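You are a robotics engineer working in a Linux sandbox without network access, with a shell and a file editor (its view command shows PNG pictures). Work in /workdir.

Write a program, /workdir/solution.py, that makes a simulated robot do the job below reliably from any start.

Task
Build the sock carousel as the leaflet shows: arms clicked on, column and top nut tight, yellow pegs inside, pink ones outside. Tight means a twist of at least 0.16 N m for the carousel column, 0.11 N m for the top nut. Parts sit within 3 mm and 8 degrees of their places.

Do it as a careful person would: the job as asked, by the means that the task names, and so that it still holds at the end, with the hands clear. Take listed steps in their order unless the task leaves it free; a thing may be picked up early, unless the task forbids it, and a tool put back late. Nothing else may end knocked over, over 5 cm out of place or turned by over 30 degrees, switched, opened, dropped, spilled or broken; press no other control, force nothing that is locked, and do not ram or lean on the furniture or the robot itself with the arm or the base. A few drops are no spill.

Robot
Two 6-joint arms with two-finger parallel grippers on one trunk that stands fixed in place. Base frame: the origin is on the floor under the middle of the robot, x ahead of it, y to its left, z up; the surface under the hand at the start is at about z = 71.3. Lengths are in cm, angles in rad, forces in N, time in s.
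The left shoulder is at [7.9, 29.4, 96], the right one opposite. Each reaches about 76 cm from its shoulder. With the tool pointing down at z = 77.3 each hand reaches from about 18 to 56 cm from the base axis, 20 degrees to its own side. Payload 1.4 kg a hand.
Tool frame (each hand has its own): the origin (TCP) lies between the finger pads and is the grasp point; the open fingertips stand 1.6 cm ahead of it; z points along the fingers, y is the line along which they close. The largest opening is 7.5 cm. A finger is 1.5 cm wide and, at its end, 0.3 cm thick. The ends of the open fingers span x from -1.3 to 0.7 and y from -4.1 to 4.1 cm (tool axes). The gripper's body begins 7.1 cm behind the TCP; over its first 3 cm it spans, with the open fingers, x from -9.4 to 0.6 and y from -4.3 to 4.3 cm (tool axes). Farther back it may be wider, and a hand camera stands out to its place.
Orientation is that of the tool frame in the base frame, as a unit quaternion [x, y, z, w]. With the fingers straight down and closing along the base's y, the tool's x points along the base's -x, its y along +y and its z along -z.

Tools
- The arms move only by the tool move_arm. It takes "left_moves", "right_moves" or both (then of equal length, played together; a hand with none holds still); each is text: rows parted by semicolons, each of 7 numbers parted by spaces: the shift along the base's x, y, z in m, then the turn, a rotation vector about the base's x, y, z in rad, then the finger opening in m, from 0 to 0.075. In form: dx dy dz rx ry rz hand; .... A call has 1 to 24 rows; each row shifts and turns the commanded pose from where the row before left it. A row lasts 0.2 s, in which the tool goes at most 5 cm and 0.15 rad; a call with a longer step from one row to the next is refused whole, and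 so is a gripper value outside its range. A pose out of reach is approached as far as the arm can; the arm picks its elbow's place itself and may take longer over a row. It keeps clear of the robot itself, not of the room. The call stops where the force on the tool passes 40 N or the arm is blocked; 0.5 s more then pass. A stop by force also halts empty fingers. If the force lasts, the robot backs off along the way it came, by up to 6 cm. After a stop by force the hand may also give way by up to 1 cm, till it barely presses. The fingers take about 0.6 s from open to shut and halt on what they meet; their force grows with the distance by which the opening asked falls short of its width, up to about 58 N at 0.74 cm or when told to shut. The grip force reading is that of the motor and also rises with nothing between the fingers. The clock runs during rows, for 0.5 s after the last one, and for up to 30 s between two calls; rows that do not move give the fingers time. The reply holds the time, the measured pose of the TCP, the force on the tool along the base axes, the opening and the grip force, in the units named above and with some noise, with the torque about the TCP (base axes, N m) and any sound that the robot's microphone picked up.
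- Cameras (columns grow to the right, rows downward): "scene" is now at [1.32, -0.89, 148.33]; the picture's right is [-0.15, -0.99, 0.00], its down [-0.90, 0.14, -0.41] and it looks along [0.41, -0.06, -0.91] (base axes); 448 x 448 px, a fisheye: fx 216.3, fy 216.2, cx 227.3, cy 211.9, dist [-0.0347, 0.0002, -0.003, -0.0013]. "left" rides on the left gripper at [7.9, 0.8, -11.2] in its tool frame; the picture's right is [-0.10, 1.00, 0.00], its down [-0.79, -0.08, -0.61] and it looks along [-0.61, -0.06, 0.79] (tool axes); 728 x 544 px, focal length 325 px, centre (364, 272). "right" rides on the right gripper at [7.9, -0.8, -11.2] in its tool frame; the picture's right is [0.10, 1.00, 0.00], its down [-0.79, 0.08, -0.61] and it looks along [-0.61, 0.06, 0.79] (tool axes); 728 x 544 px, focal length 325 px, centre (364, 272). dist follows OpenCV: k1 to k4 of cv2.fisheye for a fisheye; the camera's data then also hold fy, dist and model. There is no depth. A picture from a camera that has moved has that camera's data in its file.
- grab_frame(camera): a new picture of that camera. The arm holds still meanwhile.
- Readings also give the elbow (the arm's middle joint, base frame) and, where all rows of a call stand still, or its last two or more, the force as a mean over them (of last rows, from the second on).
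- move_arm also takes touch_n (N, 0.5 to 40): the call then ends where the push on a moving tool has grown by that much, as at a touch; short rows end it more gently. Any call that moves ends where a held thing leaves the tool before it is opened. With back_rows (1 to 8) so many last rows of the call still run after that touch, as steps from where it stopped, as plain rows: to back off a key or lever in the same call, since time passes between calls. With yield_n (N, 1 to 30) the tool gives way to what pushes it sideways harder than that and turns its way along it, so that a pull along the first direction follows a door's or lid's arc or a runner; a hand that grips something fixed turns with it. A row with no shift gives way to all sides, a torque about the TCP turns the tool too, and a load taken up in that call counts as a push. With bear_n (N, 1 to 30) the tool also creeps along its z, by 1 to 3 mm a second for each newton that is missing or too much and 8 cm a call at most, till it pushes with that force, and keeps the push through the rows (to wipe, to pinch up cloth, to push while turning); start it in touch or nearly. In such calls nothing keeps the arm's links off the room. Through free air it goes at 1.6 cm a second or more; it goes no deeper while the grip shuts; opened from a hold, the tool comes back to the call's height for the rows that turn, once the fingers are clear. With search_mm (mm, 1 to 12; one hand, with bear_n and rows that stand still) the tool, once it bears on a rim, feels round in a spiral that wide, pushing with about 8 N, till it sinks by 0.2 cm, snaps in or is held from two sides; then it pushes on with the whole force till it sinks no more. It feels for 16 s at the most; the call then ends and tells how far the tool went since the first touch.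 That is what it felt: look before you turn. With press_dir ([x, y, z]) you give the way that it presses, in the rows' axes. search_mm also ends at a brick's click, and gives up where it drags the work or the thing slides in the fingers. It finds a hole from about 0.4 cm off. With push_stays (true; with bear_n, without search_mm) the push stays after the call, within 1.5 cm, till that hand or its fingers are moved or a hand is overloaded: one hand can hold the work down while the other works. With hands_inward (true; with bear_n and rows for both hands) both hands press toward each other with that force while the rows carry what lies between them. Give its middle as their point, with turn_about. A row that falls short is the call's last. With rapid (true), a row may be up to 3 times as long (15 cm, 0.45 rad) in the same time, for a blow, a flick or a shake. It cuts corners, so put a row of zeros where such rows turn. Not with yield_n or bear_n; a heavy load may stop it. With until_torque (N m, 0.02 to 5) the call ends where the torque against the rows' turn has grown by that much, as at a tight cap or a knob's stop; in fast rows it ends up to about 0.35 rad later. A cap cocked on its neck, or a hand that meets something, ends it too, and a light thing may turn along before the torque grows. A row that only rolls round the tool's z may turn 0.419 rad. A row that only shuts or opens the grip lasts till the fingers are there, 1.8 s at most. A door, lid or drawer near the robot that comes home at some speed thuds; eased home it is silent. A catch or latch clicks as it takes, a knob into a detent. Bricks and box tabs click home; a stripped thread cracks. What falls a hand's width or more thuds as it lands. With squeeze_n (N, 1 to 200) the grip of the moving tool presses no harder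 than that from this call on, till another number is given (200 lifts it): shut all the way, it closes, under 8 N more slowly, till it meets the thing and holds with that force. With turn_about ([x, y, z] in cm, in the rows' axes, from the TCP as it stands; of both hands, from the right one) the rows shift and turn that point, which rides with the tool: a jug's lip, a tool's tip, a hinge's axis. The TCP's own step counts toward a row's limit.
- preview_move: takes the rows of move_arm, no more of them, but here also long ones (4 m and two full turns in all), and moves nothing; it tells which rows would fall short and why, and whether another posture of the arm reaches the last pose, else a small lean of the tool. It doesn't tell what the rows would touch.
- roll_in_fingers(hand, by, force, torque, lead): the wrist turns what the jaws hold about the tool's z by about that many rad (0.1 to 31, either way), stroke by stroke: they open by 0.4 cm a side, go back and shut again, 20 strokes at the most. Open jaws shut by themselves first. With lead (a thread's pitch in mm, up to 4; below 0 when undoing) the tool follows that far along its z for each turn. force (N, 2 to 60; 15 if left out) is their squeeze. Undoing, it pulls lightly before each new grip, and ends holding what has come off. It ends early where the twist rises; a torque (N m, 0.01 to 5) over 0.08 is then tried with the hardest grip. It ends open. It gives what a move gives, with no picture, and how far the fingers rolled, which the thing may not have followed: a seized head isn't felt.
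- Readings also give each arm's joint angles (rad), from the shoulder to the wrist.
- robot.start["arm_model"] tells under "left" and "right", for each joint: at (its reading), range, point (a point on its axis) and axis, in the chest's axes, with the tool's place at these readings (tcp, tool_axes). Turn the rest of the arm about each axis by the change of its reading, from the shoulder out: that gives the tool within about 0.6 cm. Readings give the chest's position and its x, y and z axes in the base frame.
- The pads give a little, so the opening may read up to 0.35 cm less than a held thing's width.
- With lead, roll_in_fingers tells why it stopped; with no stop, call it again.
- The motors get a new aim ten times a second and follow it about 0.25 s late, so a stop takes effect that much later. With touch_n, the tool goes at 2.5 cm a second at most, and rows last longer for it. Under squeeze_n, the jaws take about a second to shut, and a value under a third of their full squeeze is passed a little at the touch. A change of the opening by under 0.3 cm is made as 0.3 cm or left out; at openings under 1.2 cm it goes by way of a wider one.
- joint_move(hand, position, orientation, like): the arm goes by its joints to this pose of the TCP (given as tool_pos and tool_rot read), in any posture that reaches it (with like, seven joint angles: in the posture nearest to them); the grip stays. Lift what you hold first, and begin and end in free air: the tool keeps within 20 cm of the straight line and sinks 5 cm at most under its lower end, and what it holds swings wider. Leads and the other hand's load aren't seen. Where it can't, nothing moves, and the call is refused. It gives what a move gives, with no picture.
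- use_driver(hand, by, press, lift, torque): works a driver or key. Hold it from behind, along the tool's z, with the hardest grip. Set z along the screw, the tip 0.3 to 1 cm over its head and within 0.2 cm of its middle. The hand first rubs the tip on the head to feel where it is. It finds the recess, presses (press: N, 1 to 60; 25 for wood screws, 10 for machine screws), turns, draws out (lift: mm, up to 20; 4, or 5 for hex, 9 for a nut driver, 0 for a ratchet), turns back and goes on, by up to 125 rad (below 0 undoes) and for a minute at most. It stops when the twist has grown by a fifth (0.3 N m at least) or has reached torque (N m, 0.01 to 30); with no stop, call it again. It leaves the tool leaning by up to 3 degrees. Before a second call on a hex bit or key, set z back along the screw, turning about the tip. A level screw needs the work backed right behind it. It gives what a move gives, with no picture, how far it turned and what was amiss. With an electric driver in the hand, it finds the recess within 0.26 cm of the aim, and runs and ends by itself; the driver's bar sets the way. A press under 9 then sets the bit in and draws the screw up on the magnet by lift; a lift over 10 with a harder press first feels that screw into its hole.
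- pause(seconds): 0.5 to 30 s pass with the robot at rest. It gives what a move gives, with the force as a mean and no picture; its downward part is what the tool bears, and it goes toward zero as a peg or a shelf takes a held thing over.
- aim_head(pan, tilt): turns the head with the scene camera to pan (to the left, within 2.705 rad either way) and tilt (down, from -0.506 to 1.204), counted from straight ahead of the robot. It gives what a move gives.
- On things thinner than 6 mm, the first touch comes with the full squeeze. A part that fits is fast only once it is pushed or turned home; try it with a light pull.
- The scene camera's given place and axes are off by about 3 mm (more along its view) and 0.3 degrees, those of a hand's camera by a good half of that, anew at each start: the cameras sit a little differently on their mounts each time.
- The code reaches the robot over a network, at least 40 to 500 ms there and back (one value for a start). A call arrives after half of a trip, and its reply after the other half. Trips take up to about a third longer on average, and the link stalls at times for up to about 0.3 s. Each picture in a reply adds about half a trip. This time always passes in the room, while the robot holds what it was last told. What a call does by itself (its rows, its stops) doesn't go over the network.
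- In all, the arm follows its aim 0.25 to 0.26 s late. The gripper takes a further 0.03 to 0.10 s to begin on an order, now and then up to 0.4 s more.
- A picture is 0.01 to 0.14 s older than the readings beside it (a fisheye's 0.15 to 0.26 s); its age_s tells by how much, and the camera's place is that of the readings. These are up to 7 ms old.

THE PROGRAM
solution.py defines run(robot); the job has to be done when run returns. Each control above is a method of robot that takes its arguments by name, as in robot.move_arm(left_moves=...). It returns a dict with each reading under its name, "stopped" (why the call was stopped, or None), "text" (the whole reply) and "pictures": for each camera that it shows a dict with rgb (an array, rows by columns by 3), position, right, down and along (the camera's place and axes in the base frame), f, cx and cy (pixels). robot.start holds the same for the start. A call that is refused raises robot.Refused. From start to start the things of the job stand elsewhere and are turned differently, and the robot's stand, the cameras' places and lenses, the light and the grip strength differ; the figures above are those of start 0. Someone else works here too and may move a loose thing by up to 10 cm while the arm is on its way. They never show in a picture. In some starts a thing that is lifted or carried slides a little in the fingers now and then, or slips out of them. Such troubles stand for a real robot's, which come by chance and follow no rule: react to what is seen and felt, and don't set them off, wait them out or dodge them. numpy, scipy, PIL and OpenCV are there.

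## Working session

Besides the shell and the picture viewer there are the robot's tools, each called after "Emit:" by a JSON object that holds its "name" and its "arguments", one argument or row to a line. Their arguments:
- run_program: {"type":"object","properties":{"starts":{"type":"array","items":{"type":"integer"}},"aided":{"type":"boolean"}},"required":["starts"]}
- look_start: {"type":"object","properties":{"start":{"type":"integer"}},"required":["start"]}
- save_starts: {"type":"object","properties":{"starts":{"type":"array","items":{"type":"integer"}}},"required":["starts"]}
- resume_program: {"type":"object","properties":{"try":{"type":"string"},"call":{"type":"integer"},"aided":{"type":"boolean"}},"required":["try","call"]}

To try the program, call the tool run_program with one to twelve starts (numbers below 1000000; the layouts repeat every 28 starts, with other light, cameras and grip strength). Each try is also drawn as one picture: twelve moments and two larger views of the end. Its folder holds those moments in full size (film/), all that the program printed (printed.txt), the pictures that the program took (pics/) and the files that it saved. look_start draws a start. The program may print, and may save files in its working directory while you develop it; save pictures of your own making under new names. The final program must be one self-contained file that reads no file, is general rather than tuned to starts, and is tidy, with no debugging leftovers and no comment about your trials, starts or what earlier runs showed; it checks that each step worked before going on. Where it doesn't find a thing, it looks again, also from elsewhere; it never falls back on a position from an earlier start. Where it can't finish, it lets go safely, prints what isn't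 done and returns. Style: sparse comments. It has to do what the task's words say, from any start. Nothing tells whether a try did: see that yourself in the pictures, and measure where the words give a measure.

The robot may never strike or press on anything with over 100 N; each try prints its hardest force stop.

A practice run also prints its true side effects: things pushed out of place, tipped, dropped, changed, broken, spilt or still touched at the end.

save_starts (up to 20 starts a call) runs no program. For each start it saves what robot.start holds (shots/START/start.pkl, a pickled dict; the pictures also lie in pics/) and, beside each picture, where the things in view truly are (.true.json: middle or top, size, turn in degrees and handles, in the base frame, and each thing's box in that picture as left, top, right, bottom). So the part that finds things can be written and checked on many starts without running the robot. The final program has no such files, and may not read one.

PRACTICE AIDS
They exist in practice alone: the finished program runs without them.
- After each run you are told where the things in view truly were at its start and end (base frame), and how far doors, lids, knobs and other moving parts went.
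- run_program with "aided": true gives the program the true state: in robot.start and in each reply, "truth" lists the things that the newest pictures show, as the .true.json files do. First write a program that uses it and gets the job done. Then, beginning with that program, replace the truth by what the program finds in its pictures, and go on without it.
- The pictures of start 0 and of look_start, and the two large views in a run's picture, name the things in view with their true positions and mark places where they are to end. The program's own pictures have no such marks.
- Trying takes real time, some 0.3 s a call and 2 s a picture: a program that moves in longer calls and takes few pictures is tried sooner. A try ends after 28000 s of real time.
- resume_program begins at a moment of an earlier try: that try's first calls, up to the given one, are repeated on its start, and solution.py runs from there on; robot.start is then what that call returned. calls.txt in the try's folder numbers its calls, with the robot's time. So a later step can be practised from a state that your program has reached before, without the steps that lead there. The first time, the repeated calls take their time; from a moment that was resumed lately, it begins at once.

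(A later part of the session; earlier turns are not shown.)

```bash
cd /workdir && sed -n 1,312p dev/src/h_build.py
```

```text
# ---------------------------------------------------------------- the carousel

HUB_SEAT, NUT_SEAT = FOOT_TOP + COLLAR_TOP, FOOT_TOP + SPINDLE_TOP
ARM_SLOTS = about(Z, yaws(4, 2 * PI)) @ pose([PIN_RADIUS - PIN_HOLE, 0, HUB_TOP])
ARM_ROOT = box_points((PIN_HOLE - 0.6, -0.7, 0), (PIN_HOLE + 0.75, 0.7, 0), 0.25)
SAG, ELBOW_ROOM = 0.065, TRUNK[0] + 11.6


@dataclass
class Fitting:
    """slots: where the parts of a kind belong, on the foot or on the hub. lip: the part's point that leads in.
    entry: its way from the first touch to the seat. weights: how much each miss counts. rest: where it is let go."""
    slots: np.ndarray
    lip: tuple
    entry: float
    weights: np.ndarray
    rest: float = 0.0

    @property
    def hover(self):
        return self.entry - self.rest + 1.8


def tolerating(*slack, on_pin=False):
    """A pin that is pushed sideways turns with the hub, so such a miss also counts as a turn."""
    weights = np.diag(1 / np.array(slack))
    weights[5, 1] = -on_pin * weights[5, 5] / PIN_RADIUS
    return weights


ROUND = tolerating(0.08, 0.08, 0.3, 0.04, 0.04, 1)
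SQUARE = tolerating(0.07, 0.15, 0.15, 0.05, 0.05, 0.025, on_pin=True)
FITTINGS = {COLUMN: Fitting(pose([FOOT_TOP * Z]), (0, 0, 0), STUD_TOP - FOOT_TOP, ROUND, 0.4),
            HUB: Fitting(pose([HUB_SEAT * Z]), (0, 0, 0), COLUMN_TOP - COLLAR_TOP, ROUND),
            ARM: Fitting(ARM_SLOTS, (PIN_HOLE, 0, 0), PIN_TOP - HUB_TOP,
                         tolerating(0.055, 0.07, 0.3, 0.04, 0.04, 0.045, on_pin=True)),
            NUT: Fitting(pose([NUT_SEAT * Z]), (0, 0, 0), COLUMN_TOP - SPINDLE_TOP, ROUND, 0.6),
            **{kind: Fitting(ARM_SLOTS @ pose([PEG_HOLES[colour], 0, ARM_TOP - PEG_NECK]), (0, 0, 0), PEG_NECK,
                             tolerating(0.15, 0.04, 0.3, 0.05, 0.06, 0.06)) for colour, kind in PEGS.items()}}
ON_HUB = (ARM, *PEGS.values())


def best_fit(fits):
    return max(fits, key=lambda result: result.met)


def find_arm(picture, guess, hole):
    """Fits an arm of the carousel that may lie a good way from guess."""
    def best(frames, count):
        return sorted(frames, key=lambda frame: -agreement(picture, ARM.shape, frame, 3))[:count]
    trials = best([guess @ pose([hole, 0.16 * across, 0], 0.04 * turn * Z) @ pose(-hole * X)
                   for across, turn in product(range(-5, 6), range(-3, 4))], 3)
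    trials = [best(trial @ pose(np.outer(np.linspace(-1, 1, 13), X)), 1)[0] for trial in trials]
    prior = stiffness([0.15] * 3 + [0.025] * 3)
    return best_fit(fit([picture], ARM.shape, trial, prior, reaches=(4, 3, 2, 2)) for trial in trials + [guess])


class Carousel:
    """What has been built. filled lists kinds with their slots' numbers. The hub spins and rocks on its spindle, and
    each arm keeps the skew with which it has clicked on. The newest part stands proud until it is screwed down."""

    def __init__(self, place):
        self.frame, self.filled, self.unchecked, self.missed = pose([*place[:2], TABLE]), [], [], set()
        self.spun, self.skews, self.lost = np.eye(4), np.zeros(4), False
        self.update()

    def update(self, proud=0.0):
        self.stem, self.rotor = Shape().add(FOOT.shape, UPRIGHT), Shape().add(DISC, UPRIGHT).add(PINS, UPRIGHT)
        self.proud = proud
        for kind, index in self.filled:
            if kind in (COLUMN, ARM, NUT):
                seat = shifted(self.seat(kind, index), proud * (kind is self.filled[-1][0]) * Z)
                (self.rotor if kind is ARM else self.stem).add(kind.shape, seat)

    def add(self, kind, index):
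        self.filled.append((kind, index))
        self.unchecked.append((kind, index))
        self.update(FITTINGS[kind].rest)

    def remove(self, kind, index):
        self.filled.remove((kind, index))
        self.missed.add(kind)
        self.skews[index] *= kind is not ARM
        self.update()

    def count(self, kind):
        return (kind is FOOT) + sum(other is kind for other, _ in self.filled)

    def free(self, kind):
        return [index for index in range(kind.count) if (kind, index) not in self.filled]

    @property
    def hub(self):
        return self.frame @ pose(HUB_SEAT * Z) @ self.spun

    def seat(self, kind, index):
        pin = ARM_SLOTS[index] @ pose(PIN_HOLE * X)
        return pin @ about(Z, self.skews[index] * (kind in ON_HUB)) @ inverse(pin) @ FITTINGS[kind].slots[index]

    def slot(self, kind, index):
        return (self.hub if kind in ON_HUB else self.frame) @ self.seat(kind, index)

    def pegs(self):
        return [(kind.shape, self.slot(kind, index)) for kind, index in self.filled if kind in PEGS.values()]

    def pieces(self):
        return [(FOOT.shape, self.frame)] + [(kind.shape, self.slot(kind, index)) for kind, index in self.filled]

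    def turned(self, angle):
        return self.frame @ about(Z, angle) @ inverse(self.frame)

    def bodies(self, spin=0.0):
        spinning = [(self.rotor, self.hub)] * self.count(HUB) + self.pegs()
        return [(self.stem, self.frame)] + [(shape, self.turned(spin) @ frame) for shape, frame in spinning]

    def rockings(self):
        """The hub as it was, level, and sagging to its heavy side."""
        level = about(Z, heading(self.spun[:3, 0]))
        heavy = sum((ARM_SLOTS[index, :3, 0] for kind, index in self.filled if kind is ARM), np.zeros(3))
        sagging = level @ pose(1.6 * SAG * Z, SAG * np.cross(Z, unit(heavy)))
        return [self.spun, level] + [sagging] * bool(length(heavy) > 0.5) if self.count(ARM) else [level]

    def fit_stem(self, picture, shape, frame):
        prior = stiffness([0.4, 0.4, 0.12, 0.006, 0.006, 0.01])
        others = [(other, frame @ inverse(self.frame) @ place) for other, place in self.bodies()[1:]]
        return fit([picture.covered(others, 0.15)], shape, frame, prior, reaches=(8, 6, 4, 3, 2, 2))

    def fit_rotor(self, picture, foot, turn, slack):
        seat, scene = foot @ pose(HUB_SEAT * Z), picture.covered([(self.stem, foot)], -0.02)
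        turns = np.arange(-int(turn / 0.025), int(turn / 0.025) + 1) * 0.025
        trials = [(agreement(scene, self.rotor, seat @ about(Z, angle) @ rocking, 3) - 0.05 * min(abs(angle), 0.5),
                   seat @ about(Z, angle) @ rocking)
                  for rocking in self.rockings()[:3 if turn else 1] for angle in turns]
        scene = scene.covered([(shape, seat @ self.spun @ inverse(self.hub) @ frame) for shape, frame in self.pegs()]
                              * (turn < 0.3), 0.1)
        prior = stiffness([slack, slack, 0.1, *[0.03 if self.count(ARM) else 0.003] * 2, 0.04 if turn else 0.012])

        def fit_from(frame):
            centre = shifted(frame, (seat - frame)[:3, 3])
            return fit([scene], self.rotor, frame, prior, centre, (8, 6) * (slack > 0.1) + (4, 3, 2, 2))
        best = best_fit(fit_from(frame) for _, frame in sorted(trials, key=lambda trial: -trial[0])[:4])
        # a quarter turn off, most edges still match, so the colour round each pin tells which ones bear arms
        roots = carry(best.frame @ ARM_SLOTS, ARM_ROOT).reshape(-1, 3)
        white, teal = (picture.masks[colour][picture.index(roots)] & scene.shows(roots) for colour in ('white', 'teal'))
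        borne, arms = (1.0 * white - teal).reshape(4, -1).mean(1), [(ARM, index) in self.filled for index in range(4)]
        quarters = best.frame @ about(Z, yaws(4, 2 * PI))
        scores = [np.roll(arms, k) @ borne + 0.8 * (k == 0) - 0.05 * abs(gap(quarters[k], self.hub)[5])
                  for k in range(4)]
        return fit_from(quarters[np.argmax(scores)]) if np.argmax(scores) else best

    def locate(self, picture, turn=0.0):
        """Finds the foot, and the hub, which may have spun by turn; gives the foot's pose as this picture has it."""
        stem, least = self.fit_stem(picture, self.stem, self.frame), 0.5
        if stem.met < least and stem.count > 40:
            shapes, least = [self.stem] + [FOOT.shape] * (not self.count(HUB)), 0.35
            guesses = [snap(picture, FOOT, self.frame, 3),
                       *hunt(picture.covered(self.bodies()[1:], 0.5), self.stem, self.frame, 1.5)]
            stem = best_fit([stem] + [self.fit_stem(picture, *pair) for pair in product(shapes, guesses)])
        found = stem.met >= least and stem.count > 15
        foot = stem.frame if found else self.frame
        LAST[:] = stem, None
        if self.count(HUB):
            feet = [foot] if found else [foot, *shifted(foot, ring(0.8, 0, 6))]
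            rotor = best_fit(self.fit_rotor(picture, each, turn, 0.1 if found else 0.5) for each in feet)
            whole = self.count(ARM) == ARM.count
            if found and self.count(ARM) and rotor.met < (0.5 if whole else 0.65):
                other = self.fit_rotor(picture, foot, PI / 4 if whole else PI, 0.1)
                rotor = other if other.met > max(rotor.met + 0.15, 0.55) else rotor
            LAST[1] = rotor
            if not found and rotor.met > 0.6:
                foot, found = shifted(foot, (rotor.frame - self.hub)[:3, 3]), True
            if found:
                self.spun = inverse(foot @ pose(HUB_SEAT * Z)) @ rotor.frame
        if not found and stem.count > 40:
            self.lost = True
            raise Trouble('the carousel is not where it was')
        self.frame = pose([*foot[:2, 3], TABLE])
        return foot

    def seen_slot(self, picture, foot, kind, index):
        """A slot's pose in a picture that has the foot there. A peg's is taken from its own arm."""
        drift = foot @ inverse(self.frame)
        if kind not in PEGS.values():
            return drift @ self.slot(kind, index)
        scene = picture.covered([(self.stem, foot)] + [(shape, drift @ frame) for shape, frame in self.pegs()], 0.1)
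        arm = find_arm(scene, drift @ self.slot(ARM, index), PEG_HOLES[kind.colour])
        trace('   arm', arm.met, arm.count, gap(arm.frame, drift @ self.slot(ARM, index)))
        LAST[2:] = [arm]
        if arm.met < 0.4:
            raise Trouble('the arm for the %s is not to be made out' % kind.name)
        return arm.frame @ inverse(self.seat(ARM, index)) @ self.seat(kind, index)

    def sight(self, picture, kind, index, turn=0.0):
        return self.seen_slot(picture, self.locate(picture, turn), kind, index)

    def inspect(self, picture, foot, kind, index):
        """How far above its seat a fitted part stands: inf if it is missing, nan if this picture cannot tell."""
        try:
            seat, lip = self.seen_slot(picture, foot, kind, index), FITTINGS[kind].lip
        except Trouble:
            return np.nan
        others = [(entry[0].shape, foot @ inverse(self.frame) @ self.slot(*entry))
                  for entry in self.filled if entry != (kind, index)]
        scene = picture.covered([(FOOT.shape, foot)] + others, -0.02).tinted(kind.colour)
        trials = shifted(seat, np.outer(np.arange(0, FITTINGS[kind].entry, 0.15), Z))
        start = max(trials, key=lambda frame: agreement(scene, kind.shape, frame, 3))
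        result = fit([scene], kind.shape, start, stiffness([0.06, 0.06, 0.2, 0.02, 0.02, 0.02]), reaches=(4, 3, 2, 2))
        points = carry(result.frame, 0.8 * cloud(kind.shape, 0.4) + 0.2 * kind.shape.middle)
        shown = scene.shows(points)
        colour = picture.masks[kind.colour][picture.index(points[shown])].sum() / (shown.sum() + 1)
        height = point(result.frame - seat, lip)[2]
        trace('inspect', kind.name, index, height, 'met', result.met, result.count, 'colour', colour, shown.mean())
        if shown.mean() < 0.2 or result.count < 20:
            return np.nan
        return height if result.met > 0.4 and colour > 0.3 else np.inf if colour < 0.3 else np.nan


LAST = []


# ---------------------------------------------------------------- building

def regard_load(hand, picture):
    """Finds how the part sits in the fingers; it can slide and swivel between the pads."""
    load, pads = hand.load, hand.here @ pose(0.7 * Z)
    shape, scene, last = load.kind.shape, picture.tinted(load.kind.colour), hand.here @ load.seat

    def fit_from(start, centre):
        arm = lever(pads[:3, 3] - centre[:3, 3])
        prior = arm.T @ stiffness([0.2, 0.06, 0.15, 0.02, 0.06, 0.02], pads[:3, :3]) @ arm
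        return fit([scene], shape, start, prior, centre, (7, 5, 4, 3, 2, 2))

    def merit(option):
        depths = [picture.depth(point(frame, shape.middle)) for frame in (option.frame, last)]
        return agreement(scene, shape, option.frame, 3) - 0.1 * np.ptp(depths)
    result = fit_from(last, hand.here @ load.taken)
    good, gain = (0.88, 0.05) if load.kind is ARM else (0.7, 0.1)
    if result.met < good:
        slips = [pads @ pose([0.3 * x, 0, 0.3 * z], 0.1 * turn * Y) @ inverse(pads) @ last
                 for x, z, turn in product(range(-3, 4), repeat=3)]
        slips.sort(key=lambda frame: -agreement(scene, shape, frame, 4))
        other = max((fit_from(slip, slip) for slip in slips[:5]), key=merit)
        trace('   slip', result.met, other.met, merit(result), merit(other), gap(inverse(hand.here) @ other.frame, load.seat))
        if merit(other) > merit(result) + gain:
            result, load.taken = other, inverse(hand.here) @ other.frame
    load.seat = inverse(hand.here) @ result.frame
    trace('   held', result.met, result.count, load.seat[:3, 3])
    return result.met


def skew_of(arm, slot):
    """How far an arm on its pin is turned from straight out, by where the hub's middle lies and by the hub's turn.
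    The latter counts only as far as it agrees, since the fingers may hide the pins."""
    skew = point(inverse(arm) @ slot, (PIN_HOLE - PIN_RADIUS) * X)[1] / PIN_RADIUS
    return skew + np.clip(gap(arm, slot)[5] - skew, -0.04, 0.04) / 2


class Hunch:
    """Guesses at how far a slot truly lies from where it is seen. A picture tells least along its line of sight."""
    GRID = np.array(list(product(np.linspace(-3, 3, 25), *[np.linspace(-3, 3, 7)] * 2)))

    def __init__(self, sight, weights):
        self.errors = self.GRID @ [0.2 * sight, 0.045 * X, 0.045 * Y] - 0.05 * sight
        self.odds, self.weights, self.heights = (1 + self.GRID ** 2 / 6).prod(1) ** -3.5, weights, []

    def chance(self, misses):
        return np.exp(-length(misses @ self.weights) ** 2 / 2)

    def best(self):
        fitness = 0.05 + np.exp(-(np.mean(self.heights or [0], 0) / 0.08) ** 2 / 2)
        shares = self.chance(self.errors[:, None] - self.errors) * self.odds * fitness
        return np.average(self.errors, 0, shares[shares.sum(1).argmax()])

    def landed(self, aimed, seen):
        """The load has come down on the rim; it was aimed, and is seen, this far from the rim's middle."""
        misses = seen - self.errors
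        self.heights.append(misses[:, 2] + 0.1 * self.chance(misses / 2))
        self.odds *= (1 - 0.7 * self.chance(misses)) * (1 - 0.5 * self.chance(aimed - self.errors))


SWEEP = 1.8


@dataclass
class Thread:
    """knob: the height at which the part is turned. twist: the reading when it is tight, joint friction included."""
    knob: float
    strokes: int
    twist: float


THREADS = {COLUMN: Thread(7.5, 7, 0.42), NUT: Thread(2.2, 12, 0.36)}


# poses from which an arm falls to where it lies: over its end, with its other face up, and off its edge
LEANING = np.array([about(Z, turn) @ pose(-side * ARM_END * X, -side * slope * Y)
                    @ pose([side * ARM_END, 0, ARM_TOP], PI * X)
                    for turn, side, slope in product((0, PI), (-1, 1), (1.1, 1.22))])
TIPPED = pose(1.3 * Z) @ about(X, yaws(4, 2 * PI) + PI / 4) @ pose(-ARM_TOP / 2 * Z)


def fallen(frame):
    flat = max(frame @ inverse(np.vstack([LEANING[:4], TIPPED])), key=lambda option: option[2, 2])
    return lying_at(ARM, UPRIGHT, heading(flat[:3, 0]), flat[:3, 3])


def cheapest(moves):
    return min((move.cost for move in moves), default=np.inf)
```

```bash
cd /workdir && sed -n 312,700p dev/src/h_build.py
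```

```text
class Builder(Workplace):
    def confirm(self, picture, part, guess, planned, slack):
        """The motion that takes the part from planned to where this picture has it, near guess. A flat view does not
        tell how a standing peg is turned."""
        kind, corners = part.kind, carry(part.frame, part.kind.shape.corners)
        others = [(other.kind.shape, guess @ inverse(kind.like(part.frame, guess)) @ other.frame)
                  for other in self.map.parts if other is not part]
        others += [(CHEST, UPRIGHT), (LEAFLET, self.room.leaflet)] + self.carousel.pieces()
        others = [(shape, frame) for shape, frame in others
                  if shape.hides(carry(inverse(frame), corners), point(inverse(frame), picture.eye)).any()]
        scene = picture.covered(others, 0.05)
        sighting = judge(scene, kind, guess, 0, 0.2)
        if sighting.fit.met < 0.65:
            nearby = judge(scene, kind, snap(scene, kind, guess, 1.5), 0, 0.2)
            sighting = max(sighting, nearby, key=lambda one: one.fit.met)
        seen, inside = coverage(scene, kind, sighting.fit.frame)[:2]
        frame = shifted(sighting.frame, point(sighting.fit.frame - sighting.frame, kind.shape.middle))
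        if kind in PEGS.values() and part.upright and unit(picture.eye - part.middle)[2] < 0.4:
            frame = nudge(frame, gap(kind.like(guess, frame), frame) * [0, 0, 0, 1, 1, 1])
        trace('confirm', kind.name, sighting.fit.met, sighting.fit.count, inside, seen, gap(frame, planned), gap(frame, sighting.frame)[:3])
        if part not in self.map.parts or sighting.fit.met < 0.45 or sighting.fit.met + max(inside, 0.25) < 1.05:
            if part in self.map.parts and others and seen < 0.35 and part.looks > 2:
                return kind.like(guess, planned) @ inverse(planned)
            part.merit *= 0.8 if inside > 0.2 else 0.5
        elif self.map.agrees(replace(part, frame=frame), planned, slack):
            return kind.like(frame, planned) @ inverse(planned)
        else:
            self.map.put(kind, shifted(sighting.frame, (part.rest - sighting.frame)[2, 3] * Z), 0.6, part)
        raise Trouble('the %s is not where it was' % kind.name)

    def approach(self, move, way, opening):
        """Comes to within way of a grip and looks at the part again; gives the motion that mends the plan."""
        hand, part, planned = move.hand, move.part, move.part.frame
        self.travel(hand, hand.joints_for(shifted(move.source @ move.grip.frames[0], way)), opening)
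        picture = self.scan(hand)
        picture.camera, guess = hand.here @ hand.lens(), part.frame
        for seen, relative, _ in picture.view.notes:
            if seen is part:
                guess = shifted(guess, point(picture.camera @ relative - guess, part.kind.shape.middle))
        return self.confirm(picture, part, guess, planned, 1.3)

    def opening_for(self, move):
        """A part that is gripped askew needs a wider opening, as far as its neighbours leave room for that."""
        hand, part, heights = move.hand, move.part, self.heights(move.part)
        joints = hand.joints_for(move.source @ move.grip.frames[0] @ pose(np.outer([0, 1.5, 3.6, 6], -Z)))
        askew = abs(gap(part.kind.like(move.source, part.frame), part.frame)[5])

        def room(play):
            outside = heights.arm_clearance(hand, joints, hand_points(move.grip.openings(play)[0])).min()
            return min(outside + 0.2, play / 2 - 0.6 * askew, 0.9)
        return move.grip.widths[0] + max((1.9, 2.3, 2.7, 3.1), key=room)

    def pick(self, move):
        hand, part, grip = move.hand, move.part, move.grip.frames[0]
        planned, tool = part.frame, move.source @ grip
        motion = self.approach(move, -6 * tool[:3, 2], self.opening_for(move))
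        trace('opening', hand.told - move.grip.widths[0])
        for slack in (1.1, 0.5):
            hand.settle(motion @ tool @ pose(-2.4 * Z), 0.3, 3)
            before = motion @ planned
            motion = self.confirm(hand.look(), part, before, before, slack) @ motion
            if length(point(motion @ planned - before, part.kind.shape.middle)) < 0.7:
                break
        tool = motion @ tool
        # this posture is shunned from now on, unless the grip takes
        hand.failures.append(hand.joints_for(move.source @ grip))
        if not hand.slide(tool, 0.8):
            raise Trouble('something is in the way of the %s' % part.kind.name)
        hand.settle(tool, 0.3, 3)
        trace('pick miss', gap(tool, hand.here))
        if length(gap(tool, hand.here)[:3]) > 0.7:
            raise Trouble('the fingers do not get round the %s' % part.kind.name)
        hand.stay(1, 0, squeeze_n=200)
        self.map.parts.remove(part)
        if part.kind in PEGS.values() and part.upright and move.index is None:
            move = move.settled(hand.width)
        step = gap(inverse(hand.here) @ tool, UPRIGHT) * [1, 0, 1, 0, 1, 0]
        seat = pose(step[:3], step[3:]) @ inverse(move.grip.frames[0])
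        hand.load = Load(part.kind, seat, seat, move.grip.widths[0], move)
        hand.check_load()
        hand.failures.pop()
        hand.lift(4)
        hand.check_load()

    def drag(self, move):
        hand, part, handle = move.hand, move.part, move.handle
        tool = self.approach(move, 4 * Z, 0.0) @ move.source @ move.grip.frames[0]
        hand.settle(shifted(tool, 1.3 * Z), 0.25, 3)
        hand.failures.append(hand.joints)
        hand.slide(shifted(tool, 0.25 * bool(handle.hooks) * unit(move.way)), 0.4, push=0.8 * handle.push)
        start, self.tumbled = hand.here, self.tumbled or part.kind is ARM
        trace('drag from', gap(start, tool), hand.force, near(hand.robot, part.kind.name, part.middle, 8))
        hand.slide(shifted(tool, move.way / handle.share), 0.6, push=handle.push)
        self.map.put(part.kind, shifted(part.frame, handle.share * (hand.here - start)[:3, 3] * (X + Y)), 0.55, part)
        trace('drag to', gap(hand.here, tool), hand.force, move.way)
        hand.lift(4, 0.8)
        self.scan(hand)
        trace('dragged', near(hand.robot, part.kind.name.split()[-1], part.middle, 12))
        if any(length(other.middle - part.middle) < 0.25 * length(move.way) for other in self.map.of(part.kind)):
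            raise Trouble('the %s does not follow the fingertips' % part.kind.name)
        hand.failures.pop()

    def let_go(self, hand, way):
        hand.stay(2, hand.load.width + 1.2)
        hand.load = None
        hand.slide(shifted(hand.here, 1.5 * unit(way)), 0.8)
        hand.slide(shifted(hand.here, way - 1.5 * unit(way)))

    def set_down(self, hand, target):
        """Puts the load on the table, as nearly at target as the way it sits in the fingers allows."""
        load, heights = hand.load, self.heights()

        def best_tool():
            exact, planned = target @ inverse(load.seat), target @ load.move.grip.frames[0]
            tools = nudge(exact, np.outer(np.linspace(0, 1, 8), gap(planned, exact)))
            lowest = carry(tools, load.points)[..., 2].min(1)
            tools = shifted(tools, np.outer(lowest[0] - lowest, Z))
            joints = hand.joints_for(shifted(tools[:, None], np.outer([0, 0.3, 3], Z)))
            free = heights.arm_clearance(hand, joints[:, 1:], hand_points(hand.width)).all(1)
            fits = (hand.leeway(joints) > 0).all(1) * (1 + free)
            return tools[fits.argmax() if fits.any() else -1]
        self.travel(hand, hand.joints_for(shifted(best_tool(), 3 * Z)))
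        hand.check_load()
        self.tumbled |= regard_load(hand, hand.look()) < 0.6 and load.kind is ARM
        tool = best_tool()
        hand.settle(shifted(tool, 0.7 * Z), 0.15, 3)
        if carry(tool, load.points)[:, 2].min() < TABLE + 1.5:
            hand.land(tool)
        trace('set down', near(hand.robot, load.kind.name.split()[-1], target[:3, 3], 8))
        frame = shifted(target, (hand.here @ load.seat - target)[:3, 3] * (X + Y))
        falls = load.kind is ARM and frame[2, 2] < 0.9 and not ARM.on_edge(frame)
        if load.kind is ARM and self.upturned is not None:
            self.upturned = None if falls else frame[:3, 3]
        self.tumbled |= falls
        self.map.put(load.kind, fallen(frame) if falls else frame, 0.7)
        self.let_go(hand, -6 * hand.here[:3, 2] if falls or hand.here[2, 2] > -0.54 else 5 * Z)
        self.scan(hand)

    def aim_load(self, hand, index, turn, free=True):
        """Looks at the carousel, and at the load while that hangs free; gives the pose of the load's slot."""
        hand.check_load()
        picture, kind = hand.look(), hand.load.kind
        if free and regard_load(hand, picture) < (0.58 if kind is ARM else 0.45):
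            raise Trouble('the %s is not held as it should be' % kind.name)
        held = hand.here @ hand.load.seat
        picture.cover(kind.shape, held, 0.1)
        slot = kind.like(self.carousel.sight(picture, kind, index, turn), held)
        debug(hand, picture, held, slot)
        return slot

    def line_up(self, hand, index, offset):
        """Brings the load's lip to just above the rim of its slot, offset from where that is seen; gives this rim."""
        kind, fitting = hand.load.kind, FITTINGS[hand.load.kind]
        for look in range(5):
            rim = shifted(self.aim_load(hand, index, 0.2 * (look == 0)), fitting.entry * Z + offset) @ pose(fitting.lip)
            tip = hand.load.seat @ pose(fitting.lip)
            over = (hand.here @ tip - rim)[:3, 3]
            if over[2] < -0.1 and length(over[:2]) < 0.35:
                return rim
            if not hand.reaches(shifted(rim, np.outer([1, fitting.rest - fitting.entry], Z)) @ inverse(tip)).all():
                raise Trouble('the %s is held too much askew' % kind.name)
            aim = tip, rim, 0.45, fitting.weights
            miss = length(hand.miss(*aim)[0])
            trace('   miss', hand.miss(*aim)[0])
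            if look and miss < 0.7 + 0.25 * look:
                break
            if miss > 4:
                hand.settle(shifted(rim, (1.1 if over[2] > 1.4 else 0.55) * Z) @ inverse(tip), 0.3, 2)
            if miss <= 4 or over[2] <= 1.4:
                hand.trim(*aim)
        if length(hand.miss(*aim)[0]) > 4:
            raise Trouble('the %s does not come in line' % kind.name)
        return rim

    def insert(self, hand, index):
        """Dips the load past the rim of its slot and takes it home; learns from each landing on the rim."""
        load, fitting = hand.load, FITTINGS[hand.load.kind]
        sight = unit(hand.here[:3] @ (load.seat @ pose(fitting.lip) - hand.lens())[:, 3])
        hunch = Hunch(sight, self.carousel.slot(load.kind, index)[:3, :2] @ fitting.weights[:2, :2])
        is_peg = load.kind in PEGS.values()
        for dips in range(10):
            error = hunch.best()
            rim, tip = self.line_up(hand, index, error), load.seat @ pose(fitting.lip)
            hand.dip(tip, (hand.here @ tip - rim)[2, 3] + (1.1 if is_peg else 0.85))
            trace('dip', (rim - hand.here @ tip)[2, 3], hand.force, near(hand.robot, load.kind.name.split()[-1], rim[:3, 3], 5))
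            slot, tip = self.aim_load(hand, index, 0.1, load.kind is COLUMN), load.seat @ pose(fitting.lip)
            seen = (hand.here @ tip - slot @ pose(fitting.lip))[:3, 3] - fitting.entry * Z
            trace('sunk', -seen[2], error, seen)
            sunk = min((error - seen)[2], (rim - hand.here @ tip)[2, 3])
            entered = sunk > (0.12 if is_peg or load.kind is COLUMN else 0.3)
            if entered and self.take_home(hand, index, shifted(slot, error), sunk > 0.3 or dips > 2):
                return
            hunch.landed(error, seen)
            hand.dip(tip, min((hand.here @ tip - rim)[2, 3], 0) - 0.7)
        raise Trouble('the %s does not go in' % load.kind.name)

    def take_home(self, hand, index, slot, sure):
        """Brings a load that seems to have entered down to its seat; tells whether it went."""
        kind, fitting = hand.load.kind, FITTINGS[hand.load.kind]
        tool = shifted(slot, fitting.rest * Z) @ inverse(hand.load.seat)
        if kind in PEGS.values():
            return self.press(hand, tool, sure) < PEG_NECK - 1.5
        if kind is not ARM:
            return hand.land(tool) < max(fitting.entry - fitting.rest - 0.55, 0.3)
        left = (self.square(hand, index, slot) - hand.here @ hand.load.seat) @ [*fitting.lip, 1]
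        if not self.click(hand, shifted(hand.here, left[2] * Z)):
            if self.tumbled or self.doubt > 2:
                # an arm looks the same from both faces, but it clicks only the right way up
                self.upturned = hand.here[:3, 3]
                hand.failures.pop()
            raise Trouble('the arm does not click')
        self.carousel.skews[index] = skew_of(hand.here @ hand.load.seat, self.aim_load(hand, index, 0.1, False))
        trace('skew', self.carousel.skews * 57.3)
        return True

    def square(self, hand, index, slot):
        """Turns an arm on its pin until it points straight out, since it stays as it clicks on."""
        tip = hand.load.seat @ pose(FITTINGS[ARM].lip)
        for count in range(7):
            turn = np.r_[0, 0, 0, gap(slot, hand.here @ tip)[3:5], -skew_of(hand.here @ hand.load.seat, slot)]
            trace('square', turn * 57.3, hand.force)
            if abs(turn[5]) < 0.025 + 0.004 * count * (1 + 0.3 * self.doubt) or 'snap' in hand.heard:
                return slot
            hand.trim(tip, nudge(hand.here @ tip, turn), 0, SQUARE, tries=2)
            slot = self.aim_load(hand, index, 0.1, False)
        raise Trouble('the arm does not come square')

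    @staticmethod
    def click(hand, tool):
        """Presses harder and harder until the snap is heard."""
        joints = np.tile(hand.joints_for(tool), (2, 1))
        for push in (6, 12, 17, 22, 27, 32):
            if 'snap' in hand.heard or not hand.follow(joints, push):
                break
            trace('push', push, hand.force, hand.heard)
        hand.relax()
        return 'snap' in hand.heard

    def press(self, hand, tool, sure=True):
        """Pushes a peg down through its tight hole, little harder than it needs and slanting toward the foot."""
        way, push = 0.02 * (self.carousel.frame - tool)[:3, 3] * (X + Y) - Z, 6
        for _ in range(16):
            before = (hand.here - tool)[2, 3]
            hand.slide(shifted(tool, max(before - 1, -1) * Z), 0.5, push=push, way=way)
            after = (hand.here - tool)[2, 3]
            trace('press', push, after, hand.force, near(hand.robot, 'peg', tool[:3, 3], 2), tr(hand.robot, 'column'))
            if before - after < 0.25:
                if after < 0.05 * (push - 6) or push > (16 if sure or after < PEG_NECK - 1.5 else 8):
                    break
                push += 3
        hand.relax()
        return after

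    def mount(self, move):
        hand, kind, index = move.hand, move.part.kind, move.index
        self.travel(hand, hand.joints_for(shifted(move.target, FITTINGS[kind].hover * Z) @ inverse(hand.load.seat)))
        hand.heard = ''
        hand.failures.append(hand.joints_for(move.target @ move.grip.frames[0]))
        self.insert(hand, index)
        hand.failures.pop()
        trace('seated', hand.force, near(hand.robot, kind.name.split()[-1], move.target[:3, 3], 3))
        self.let_go(hand, 4.5 * Z)
        self.carousel.add(kind, index)
        self.check(hand, PI / 4 if kind is HUB else 0.4)

    def check(self, hand=None, turn=0.4):
        """Makes sure that the unchecked parts sit home, looking again from elsewhere where a picture leaves doubt."""
        carousel = self.carousel
        heights = {entry: [] for entry in carousel.unchecked}
        for left in reversed(range(6 + len(heights) // 2)):
            hand = hand or self.face_carousel(carousel.unchecked)
            picture = hand.look()
            foot = carousel.locate(picture, turn)
            debug(hand, picture)
            hand = None
            for kind, index in list(carousel.unchecked):
                limit = 0.2 + (FITTINGS[kind].rest + 0.3) * (kind in THREADS and kind not in self.tight)
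                height, seen = carousel.inspect(picture, foot, kind, index), heights[kind, index]
                seen += [height] * (not np.isnan(height))
                if height < limit:
                    carousel.unchecked.remove((kind, index))
                elif len(seen) > 1 and min(seen[-2:]) == np.inf:
                    carousel.unchecked.remove((kind, index))
                    carousel.remove(kind, index)
                    self.tight.discard(kind)
                    raise Trouble('the %s has not stayed in its place' % kind.name)
                elif len(seen) > (left > 2) and max(seen[-2:]) < np.inf:
                    self.push_home(kind, index, seen[-1])
                    seen.clear()
                    break
            if not carousel.unchecked:
                break
        trace('unseen', len(carousel.unchecked))
        self.unseen, carousel.unchecked = [kind.name for kind, _ in carousel.unchecked], []

    def face_carousel(self, entries):
        """Takes a hand to where its camera sees these parts from the side."""
        spots = np.array([point(self.carousel.slot(kind, index), kind.shape.middle + Z) for kind, index in entries])
        marks, options = np.vstack([spots, carry(self.carousel.frame, np.outer([FOOT_TOP, HUB_SEAT], Z))]), []
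        for hand in self.hands:
            joints, shows = self.viewpoints(hand, marks, np.ones(len(marks)), 400)
            sights = spots.mean(0) - hand.camera(joints, 0.0, hand.errors)[:, :3, 3]
            scores = shows.sum(1) - 0.1 * length(sights) - 2 * np.abs(unit(sights)[:, 2] + 0.65)
            options += [(score, hand, stop) for score, stop in zip(scores, joints)]
        _, hand, joints = max(options, key=lambda option: option[0] + 0.7 * self.random.random())
        self.travel(hand, joints)
        return hand

    def push_home(self, kind, index, height):
        """Deals with a part that stands proud."""
        if kind in THREADS:
            self.tight.discard(kind)
        elif kind in PEGS.values():
            self.reseat(kind, index, height)
        else:
            self.poke(kind, index, height)

    def reseat(self, kind, index, height):
        """Takes a peg by its head, which sets it straight, and presses it home."""
        carousel, grips = self.carousel, PEG_GRIPS[PEG_GRIPS.widths < 1.5].leaning(0, 40)
        for may_spin in (True, True, False):
            carousel.filled.remove((kind, index))
            move = min(self.endings(kind, [index], grips, may_spin), key=lambda end: end.cost, default=None)
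            carousel.filled.append((kind, index))
            if not move:
                raise Trouble('no hand can press the %s home' % kind.name)
            if not move.spin:
                break
            self.turn_hub(move.spin)
        hand, grip, opening = move.hand, move.grip.frames[0], move.grip.widths[0] + 1.7
        self.travel(hand, hand.joints_for(shifted(move.target, (height + 2.5) * Z) @ grip), opening)
        tool = kind.like(self.aim_at(hand, kind, index, 0.2), move.target) @ grip
        hand.settle(shifted(tool, (height + 1.7) * Z), 0.2, 3)
        hand.settle(shifted(tool, height * Z), 0.15, 2)
        hand.stay(1, 0, squeeze_n=200)
        self.press(hand, shifted(hand.here, -(height + 0.25) * Z))
        hand.stay(2, opening)
        hand.lift(4.5)

    def poke(self, kind, index, height):
        """Presses the hub or an arm with the shut fingertips."""
        top = pose((1.0, 0, HUB_TOP) if kind is HUB else (PIN_HOLE + 1.2, 0, ARM_TOP))
        spots = shifted(self.carousel.slot(kind, index) @ top, (height + 1.2) * Z) @ about(Z, yaws(24, 2 * PI))
        heights, options = self.heights(), []
        for hand in self.hands:
            costs, frames = self.access(hand, spots, TOUCHES, heights, False)
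            options += zip(costs + 4 * TOUCHES.costs, [hand] * len(costs), frames @ TOUCHES.frames)
        cost, hand, tool = min(options, key=lambda option: option[0])
        if not np.isfinite(cost):
            raise Trouble('no hand can press the %s home' % kind.name)
        self.travel(hand, hand.joints_for(shifted(tool, 3 * Z)), 0.0)
        tool = shifted(tool, (self.aim_at(hand, kind, index, 0.2) @ top - spots[0])[:3, 3])
        hand.settle(shifted(tool, (height + 0.8) * Z), 0.15, 3)
        hand.heard = ''
        (self.click if kind is ARM else self.press)(hand, tool)
        hand.lift(4)

    def screw(self, kind):
        """Turns the part down stroke by stroke, and tightens it once it stops."""
        carousel, thread, opening = self.carousel, THREADS[kind], GRIPS[kind].widths[0] + 2.7
        hand = min(self.hands, key=lambda other: length(other.shoulder[:3, 3] - carousel.frame[:3, 3]))
        knob = FITTINGS[kind].slots[0] @ pose(thread.knob * Z)
        facing = heading(carousel.frame[:3, 3] - hand.shoulder[:3, 3])

        def come_over():
            above = tool_pose(point(carousel.frame @ knob, 5 * Z), facing, 0, -SWEEP)
            self.travel(hand, hand.joints_for(above), opening)
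            picture = hand.look()
            tool = tool_pose((carousel.locate(picture, PI / 4) @ knob)[:3, 3], facing)
            debug(hand, picture)
            hand.settle(shifted(tool, 2.5 * Z) @ about(Z, -SWEEP), 0.2, 2)
            return tool
        tool = come_over()
        for _ in range(thread.strokes + 10):
            if self.stroke(hand, shifted(tool, (0.15 + 0.1 * self.doubt + carousel.proud) * Z), opening, kind):
                carousel.update(max(0, carousel.proud - FITTINGS[kind].rest / thread.strokes))
                continue
            hand.lift(4)
            tool = come_over()
            if self.tighten(hand, tool, opening, thread.twist):
                self.tight.add(kind)
                carousel.update()
                self.draw_out(hand, opening)
                hand.lift(5)
                carousel.locate(hand.look(), PI / 4)
                return
        raise Trouble('the %s does not get tight' % kind.name)
```

```bash
cd /workdir && sed -n 700,1011p dev/src/h_build.py
```

```text
    def way_out(self):
        """A free way for a carousel that stands so near the trunk that its outer pegs would touch that."""
        ways = (ELBOW_ROOM - self.carousel.frame[0, 3]) * (X + np.outer([0, -0.25, 0.25, -0.5, 0.5], Y))
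        rim = carry(self.carousel.frame, ring(6.6, 0.2, 90))
        swept = rim + np.linspace(0.2, 1, 9)[:, None, None, None] * ways[:, None]
        heights = Heights(self.ground, [(part.kind.shape, part.frame) for part in self.map.parts])
        free = (heights.clearance(swept) >= 0.3).all(0) & self.room.holds(self.carousel.frame[:3, 3] + ways, 6)
        return ways[free.argmax()] if free.any() and ways[0, 0] > 0.5 else None

    def draw_out(self, hand, opening):
        """Lifts the carousel a little by the part just tightened and sets it down at the end of its way out."""
        way = self.way_out()
        trace('way out', way)
        if way is None:
            return
        hand.stay(1, 0, squeeze_n=200)
        start = hand.here
        for weight in (7, 10, 13):
            hand.slide(shifted(start, Z), 0.3, push=weight, way=Z)
            trace('raised', weight, gap(hand.here, start), hand.force, tr(hand.robot, 'column', 'foot'))
            if (hand.here - start)[2, 3] > 0.7:
                hand.slide(shifted(start, way + Z), 0.5, push=weight, way=Z)
                break
        trace('drawn', gap(hand.here, start), hand.force, tr(hand.robot, 'column', 'foot'))
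        way = (hand.here - start)[:3, 3] * (X + Y)
        for share in (1, 0.5, 0):
            hand.slide(shifted(start, way), 0.2, push=share * weight, way=Z)
            trace('lowered', gap(hand.here, start), hand.force, hand.heard, tr(hand.robot, 'column', 'foot'))
        hand.relax()
        self.carousel.frame = shifted(self.carousel.frame, way)
        hand.stay(2, opening)
        trace('left', gap(hand.here, start), hand.force, tr(hand.robot, 'column', 'foot'))

    def stroke(self, hand, tool, opening, kind):
        """Half a turn with a light grip; tells whether the part ran freely. At full stretch the pads swivel on it."""
        def turning(rolls):
            swivels = pose(0.8 * Z) @ about(Y, -0.015 * np.arange(12)) @ pose(-0.8 * Z)
            joints = hand.joints_for(tool @ about(Z, rolls)[:, None] @ swivels)
            return joints[np.arange(len(rolls)), np.minimum(hand.leeway(joints * [1, 1, 1, 1, 1, 0]), 0.1).argmax(1)]
        hand.slide(tool @ about(Z, -SWEEP))
        if (hand.here - tool)[2, 3] < -0.2:
            hand.settle(tool @ about(Z, -SWEEP), 0.2, 1)
        hand.stay(1, 0, squeeze_n=22)
        if abs(hand.width - GRIPS[kind].widths[0]) > 0.6:
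            hand.stay(1, opening)
            self.carousel.unchecked = [(kind, 0)]
            raise Trouble('there is nothing to turn')
        rolls = np.linspace(-SWEEP, SWEEP, 15)[1:]
        free = hand.follow(turning(rolls), 2, rapid=True, until_torque=0.11) and hand.torque[2] < 0.2
        trace('stroke', free, hand.joints[5], hand.torque, hand.force, hand.width, (hand.here - tool)[:3, 3], (hand.reply['stopped'] or '')[:70],
              tr(hand.robot, kind.name.split()[-1])[-1:])
        hand.stay(1, opening)
        if free:
            hand.follow(turning(rolls[::-1] - 0.25), rapid=True)
        return free

    @staticmethod
    def tighten(hand, tool, opening, twist):
        """Winds the wrist up slowly with a firm grip, holding the part down; tells whether it bore the twist."""
        start = tool @ about(Z, -SWEEP)
        hand.slide(start)
        hand.settle(start, 0.2, 2)
        hand.stay(1, 0, squeeze_n=200)
        start, tight = hand.here, False
        for roll in np.arange(0, 0.5, 0.015):
            hand.follow(hand.joints_for(start @ about(Z, [roll, roll])), 8)
            trace('tighten', roll, hand.joints[5], hand.torque, hand.force, tr(hand.robot, 'column', 'nut', 'foot'), hand.heard)
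            tight = hand.torque[2] > twist
            if tight or roll > 0.15 and hand.torque[2] < 0.17:
                break
        hand.follow(np.tile(hand.joints, (2, 1)) - 0.01 * np.eye(6)[5])
        hand.stay(2, opening)
        return tight

    def add(self, kind):
        if not self.search(kind, 1, 12):
            # one that seemed to have come off may be in its place after all
            if kind in self.carousel.missed:
                for index in self.carousel.free(kind):
                    self.carousel.add(kind, index)
            raise Trouble('the %s is not to be seen' % kind.name)
        move = (not self.carousel.count(ARM) and self.rescue()) or self.choose(kind)
        for again in (True, True, False):
            if move.spin:
                trace('spin', move.spin)
                self.turn_hub(move.spin)
                move = self.choose(kind, again)
        self.carry_out(move)

    def carry_out(self, move):
        trace('move', move.part.kind.name, move.cost, move.hand.name, move.grip.leans, move.grip.costs, move.grip.widths, move.index, move.part.middle)
        if not move.grip.widths[0]:
            return self.drag(move)
        self.pick(move)
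        if self.follow_foot():
            raise Trouble('the carousel has been moved')
        if move.index is None:
            self.set_down(move.hand, move.hand.load.move.target)
        else:
            self.mount(move)

    def put_back(self, hand):
        """Sets the load down where that is easiest, be it where it came from."""
        load, heights, options = hand.load, self.heights(), []
        stages = list(self.stages(load.kind, load.move.source, heights))
        for frame in [load.move.source] * (not load.move.part.perched) + list(self.random.permutation(stages)[:80]):
            cost, target = self.access(hand, variants(load.kind, frame), load.move.grip, heights, False)
            if np.isfinite(cost[0]) and heights.clearance(carry(frame, cloud(load.kind.shape, 0.8)) + 0.2 * Z) >= 0.3:
                options.append((2 * cost[0] + 0.2 * self.remoteness(frame[:3, 3]) - 2 * frame[2, 2], target[0]))
        if not options:
            raise Trouble('no room to put the %s down' % load.kind.name)
        self.set_down(hand, min(options, key=lambda option: option[0])[1])

    def recover(self):
        """Empties the hands, lifts them clear and takes stock."""
        if self.carousel:
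            self.follow_foot()
        for hand in self.hands:
            kind, low = hand.load and hand.load.kind, self.heights().clearance(carry(hand.here, hand.points())) < 2
            if kind and not hand.holds():
                self.tumbled |= kind is ARM
                hand.stay(2, max(hand.width, hand.load.width) + 1.2)
                hand.load = None
            if low:
                hand.lift(4, 0.8)
            if hand.load:
                self.put_back(hand)
            elif kind or low:
                self.scan(hand)
            if kind:
                self.search(kind, self.loose(kind), 5)
        if self.carousel and self.carousel.lost:
            self.park(self.hands)
            self.carousel.frame = snap(self.overview(), FOOT, self.carousel.frame, 13)
            self.carousel.lost = False

    def attempt(self, step, *arguments):
        """Tries a step until it goes through."""
        for count in range(14):
            self.doubt = min(count, 6)
            try:
                if count:
                    self.recover()
                return step(*arguments)
            except (Trouble, ValueError, self.robot.Refused) as trouble:
                print('Trying again:', trouble)
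                trace('TROUBLE', trouble, traceback.format_exc() if isinstance(trouble, ValueError) else '')
        raise Trouble('too many setbacks')

    def look_round(self):
        self.take_in(self.overview(), 0.3)
        for hand in self.hands:
            self.survey(hand, 8)
        for kind in KINDS[:-1]:
            self.search(kind, kind.count, 4)
        if not self.map.sure(FOOT):
            raise Trouble('the foot is not to be seen')
        foot = self.map.sure(FOOT)[0]
        self.map.parts.remove(foot)
        self.carousel = Carousel(foot.middle)

    def next_step(self):
        """Does the next thing that the leaflet asks for; tells whether all is built and checked."""
        if not self.carousel:
            return self.look_round()
        if self.carousel.unchecked:
            return self.check()
        for kind in FITTINGS:
            if self.loose(kind):
                return self.add(kind)
            if kind in THREADS and kind not in self.tight:
                return self.screw(kind)
        self.carousel.unchecked = [entry for entry in self.carousel.filled if entry[0] in (NUT, *PEGS.values())]
        self.check()
        return len(self.tight) == len(THREADS)

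    def build(self):
        for _ in range(70):
            if self.attempt(self.next_step):
                return self.park(self.hands)
            checkpoint(self)
        raise Trouble('it takes too many steps')

    def give_up(self):
        """Puts down what is held, draws the hands back and tells what is left to do."""
        for step in (self.recover, lambda: self.park(self.hands)):
            with suppress(Trouble, ValueError, self.robot.Refused):
                step()
        left = ['%s (%d)' % (kind.name, self.loose(kind)) for kind in FITTINGS if self.loose(kind)]
        left += ['tightening the ' + kind.name for kind in THREADS if kind not in self.tight]
        return ', '.join(left) or 'the last check'

    def endings(self, kind, free, grips, may_spin):
        """For each hand and grip, the best way to hold a part at one of the free slots, be it with the hub spun."""
        carousel, fitting, best = self.carousel, FITTINGS[kind], {}
        spun, rise = carousel.spun, max(4, fitting.hover + 0.4)
        for angle in wrap(yaws(12, 2 * PI)) if may_spin and kind in ON_HUB and carousel.count(ARM) else [0.0]:
            carousel.spun = about(Z, angle + heading(spun[:3, 0]))
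            heights, fee = self.heights(), (SPIN + 0.2 * abs(angle)) * bool(angle)
            goals = np.array([variants(kind, shifted(carousel.slot(kind, index), fitting.rest * Z)) for index in free])
            for hand in self.hands:
                costs, targets = self.access(hand, goals.reshape(-1, 4, 4), grips, heights, False, rise)
                costs += grips.costs + fee + self.doubt * self.random.random(len(costs))
                for k in np.flatnonzero(np.isfinite(costs)):
                    index = free[length(goals[:, 0, :3, 3] - targets[k][:3, 3]).argmin()]
                    if (hand, k) not in best or costs[k] < best[hand, k].cost:
                        best[hand, k] = Move(costs[k], None, hand, grips[[k]], None, targets[k], index, angle)
        carousel.spun = spun
        return list(best.values())

    def topplings(self, part):
        """For each hand and grip, the best way to hold an arm on the table so that it falls over."""
        heights, ends = self.heights(part), []
        flat = lying_at(ARM, UPRIGHT, heading(part.frame[:3, 0]), part.middle)
        poses, grips = (TIPPED, EDGE_GRIPS) if ARM.on_edge(part.frame) else (LEANING, END_GRIPS)
        frames = (np.array([flat, *self.stages(ARM, flat, heights)])[:, None] @ poses).reshape(-1, 4, 4)
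        for hand, height in product(self.hands, (0, 1.2)):
            costs, targets = self.access(hand, shifted(frames, height * Z), grips, heights, False)
            ends += [Move(costs[k] + 6 * height, None, hand, grips[[k]], None, targets[k])
                     for k in np.flatnonzero(np.isfinite(costs))]
        return ends

    def choose(self, kind, may_spin=True):
        """The next move toward fitting a part of this kind: straight, else by a new grip, else by clearing room."""
        parts = self.map.sure(kind)[:self.loose(kind)]
        if kind is ARM and self.upturned is not None:
            parts = [min(parts, key=lambda part: length(part.middle - self.upturned))]
            ends = self.topplings(parts[0])
        elif all(kind.on_edge(part.frame) for part in parts):
            parts, ends = parts[:1], self.topplings(parts[0])
        else:
            ends = self.endings(kind, self.carousel.free(kind), GRIPS[kind], may_spin)
        if not ends:
            raise Trouble('no hand can put the %s in its place' % kind.name)
        parts = {part: self.heights(part) for part in parts}
        options = (move for part in parts for move in self.direct(part, ends, parts[part]))
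        moves = list(islice((move for move in sorted(options, key=lambda option: option.cost)
                             if any(self.direct(move.part, [move], self.heights(move.part, spin=move.spin)))), 1))
        if cheapest(moves) > DETOUR + 2.5 + self.doubt:
            for part, heights in parts.items():
                def onward(frame):
                    moved = replace(part, frame=frame)
                    costs = [cheapest(self.direct(moved, ends, heights)), FAR + self.remoteness(moved.middle)]
                    if kind in PEGS.values() and not moved.upright:
                        costs += [12 + self.pick_costs(hand, moved, RAISING, heights)[0].min() for hand in self.hands]
                    return min(costs)
                moves += self.detours(part, onward)
                if cheapest(moves) > 9:
                    moves += self.shifts(part, onward)
        for part in parts:
            if cheapest(moves) >= FAR:
                moves += self.clearings(part) + (self.uncoverings(part) if may_spin else [])
        if not moves:
            for part in parts:
                part.looks = 0
            raise Trouble('no hand can take hold of the %s' % kind.name)
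        return min(moves, key=lambda move: move.cost)

    def uncoverings(self, part):
        """Turns of the hub that let a hand get at a part under its arms."""
        def effort(spin):
            return self.grip_cost(part, self.heights(part, spin=spin))
        if length(part.middle - self.carousel.frame[:3, 3]) > 24 or effort(0) < FAR:
            return []
        spins = wrap(yaws(24, 2 * PI))
        efforts = np.array([effort(spin) for spin in spins])
        costs = SPIN + 0.5 * np.abs(spins) + efforts + 0.1 * (np.roll(efforts, 1) + np.roll(efforts, -1))
        return [Move(cost, part, None, None, None, None, spin=spin) for cost, spin in zip(costs, spins) if cost < FAR]

    def rescue(self):
        """A move for a part that the finished carousel would shut in, if there is one."""
        for part in self.map.parts:
            if part.kind in (NUT, *ON_HUB) and length(part.middle - self.carousel.frame[:3, 3]) < 24:
                outlook = self.outlook(part)
                moves = self.detours(part, outlook) if outlook(part.frame) > 4 else []
                if cheapest(moves) < FAR:
                    return min(moves, key=lambda move: move.cost)
        return None

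    def turn_hub(self, angle):
        """Leads an arm round between the open fingers, by as much of angle as a hand can."""
        carousel, heights, options = self.carousel, self.heights(), []
        surroundings = Heights(self.ground)
        turns = carousel.turned(np.linspace(0, angle, 13))
        for hand, (kind, index) in product(self.hands, carousel.filled):
            if kind is ARM:
                frame = carousel.slot(ARM, index)
                costs = self.access(hand, frame[None], STRADDLES, heights, False)[0] + STRADDLES.costs
                for cost, grip in zip(costs, STRADDLES.frames):
                    joints = hand.joints_for(shifted(turns[:, None] @ frame @ grip, np.outer([0, 4], Z)))
                    steps = np.cumprod(surroundings.arm_clearance(hand, joints, hand_points(3.5)).min(1) >= 1).sum()
                    options.append((cost - 0.5 * steps, steps, hand, index, grip))
        cost, steps, hand, index, grip = min(options, key=lambda option: option[0])
        if not np.isfinite(cost) or steps < 3:
            raise Trouble('no hand can turn the hub')
        self.travel(hand, hand.joints_for(shifted(carousel.slot(ARM, index) @ grip, 4 * Z)), 3.5)
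        tool = self.aim_at(hand, ARM, index, 0.2) @ grip
        hand.settle(shifted(tool, 2.5 * Z), 0.3, 2)
        hand.slide(tool)
        angle *= (steps - 1) / 12
        joints = hand.joints_for(carousel.turned(np.linspace(0, angle, int(abs(angle) / 0.1) + 2)) @ tool)
        hand.follow(joints[np.cumprod(hand.leeway(joints) > -0.02) > 0])
        carousel.spun = about(Z, angle) @ carousel.spun
        hand.lift(4)
        self.aim_at(hand, ARM, index, 0.4)

    def aim_at(self, hand, kind, index, turn):
        picture = hand.look()
        slot = self.carousel.sight(picture, kind, index, turn)
        debug(hand, picture)
        return slot
```

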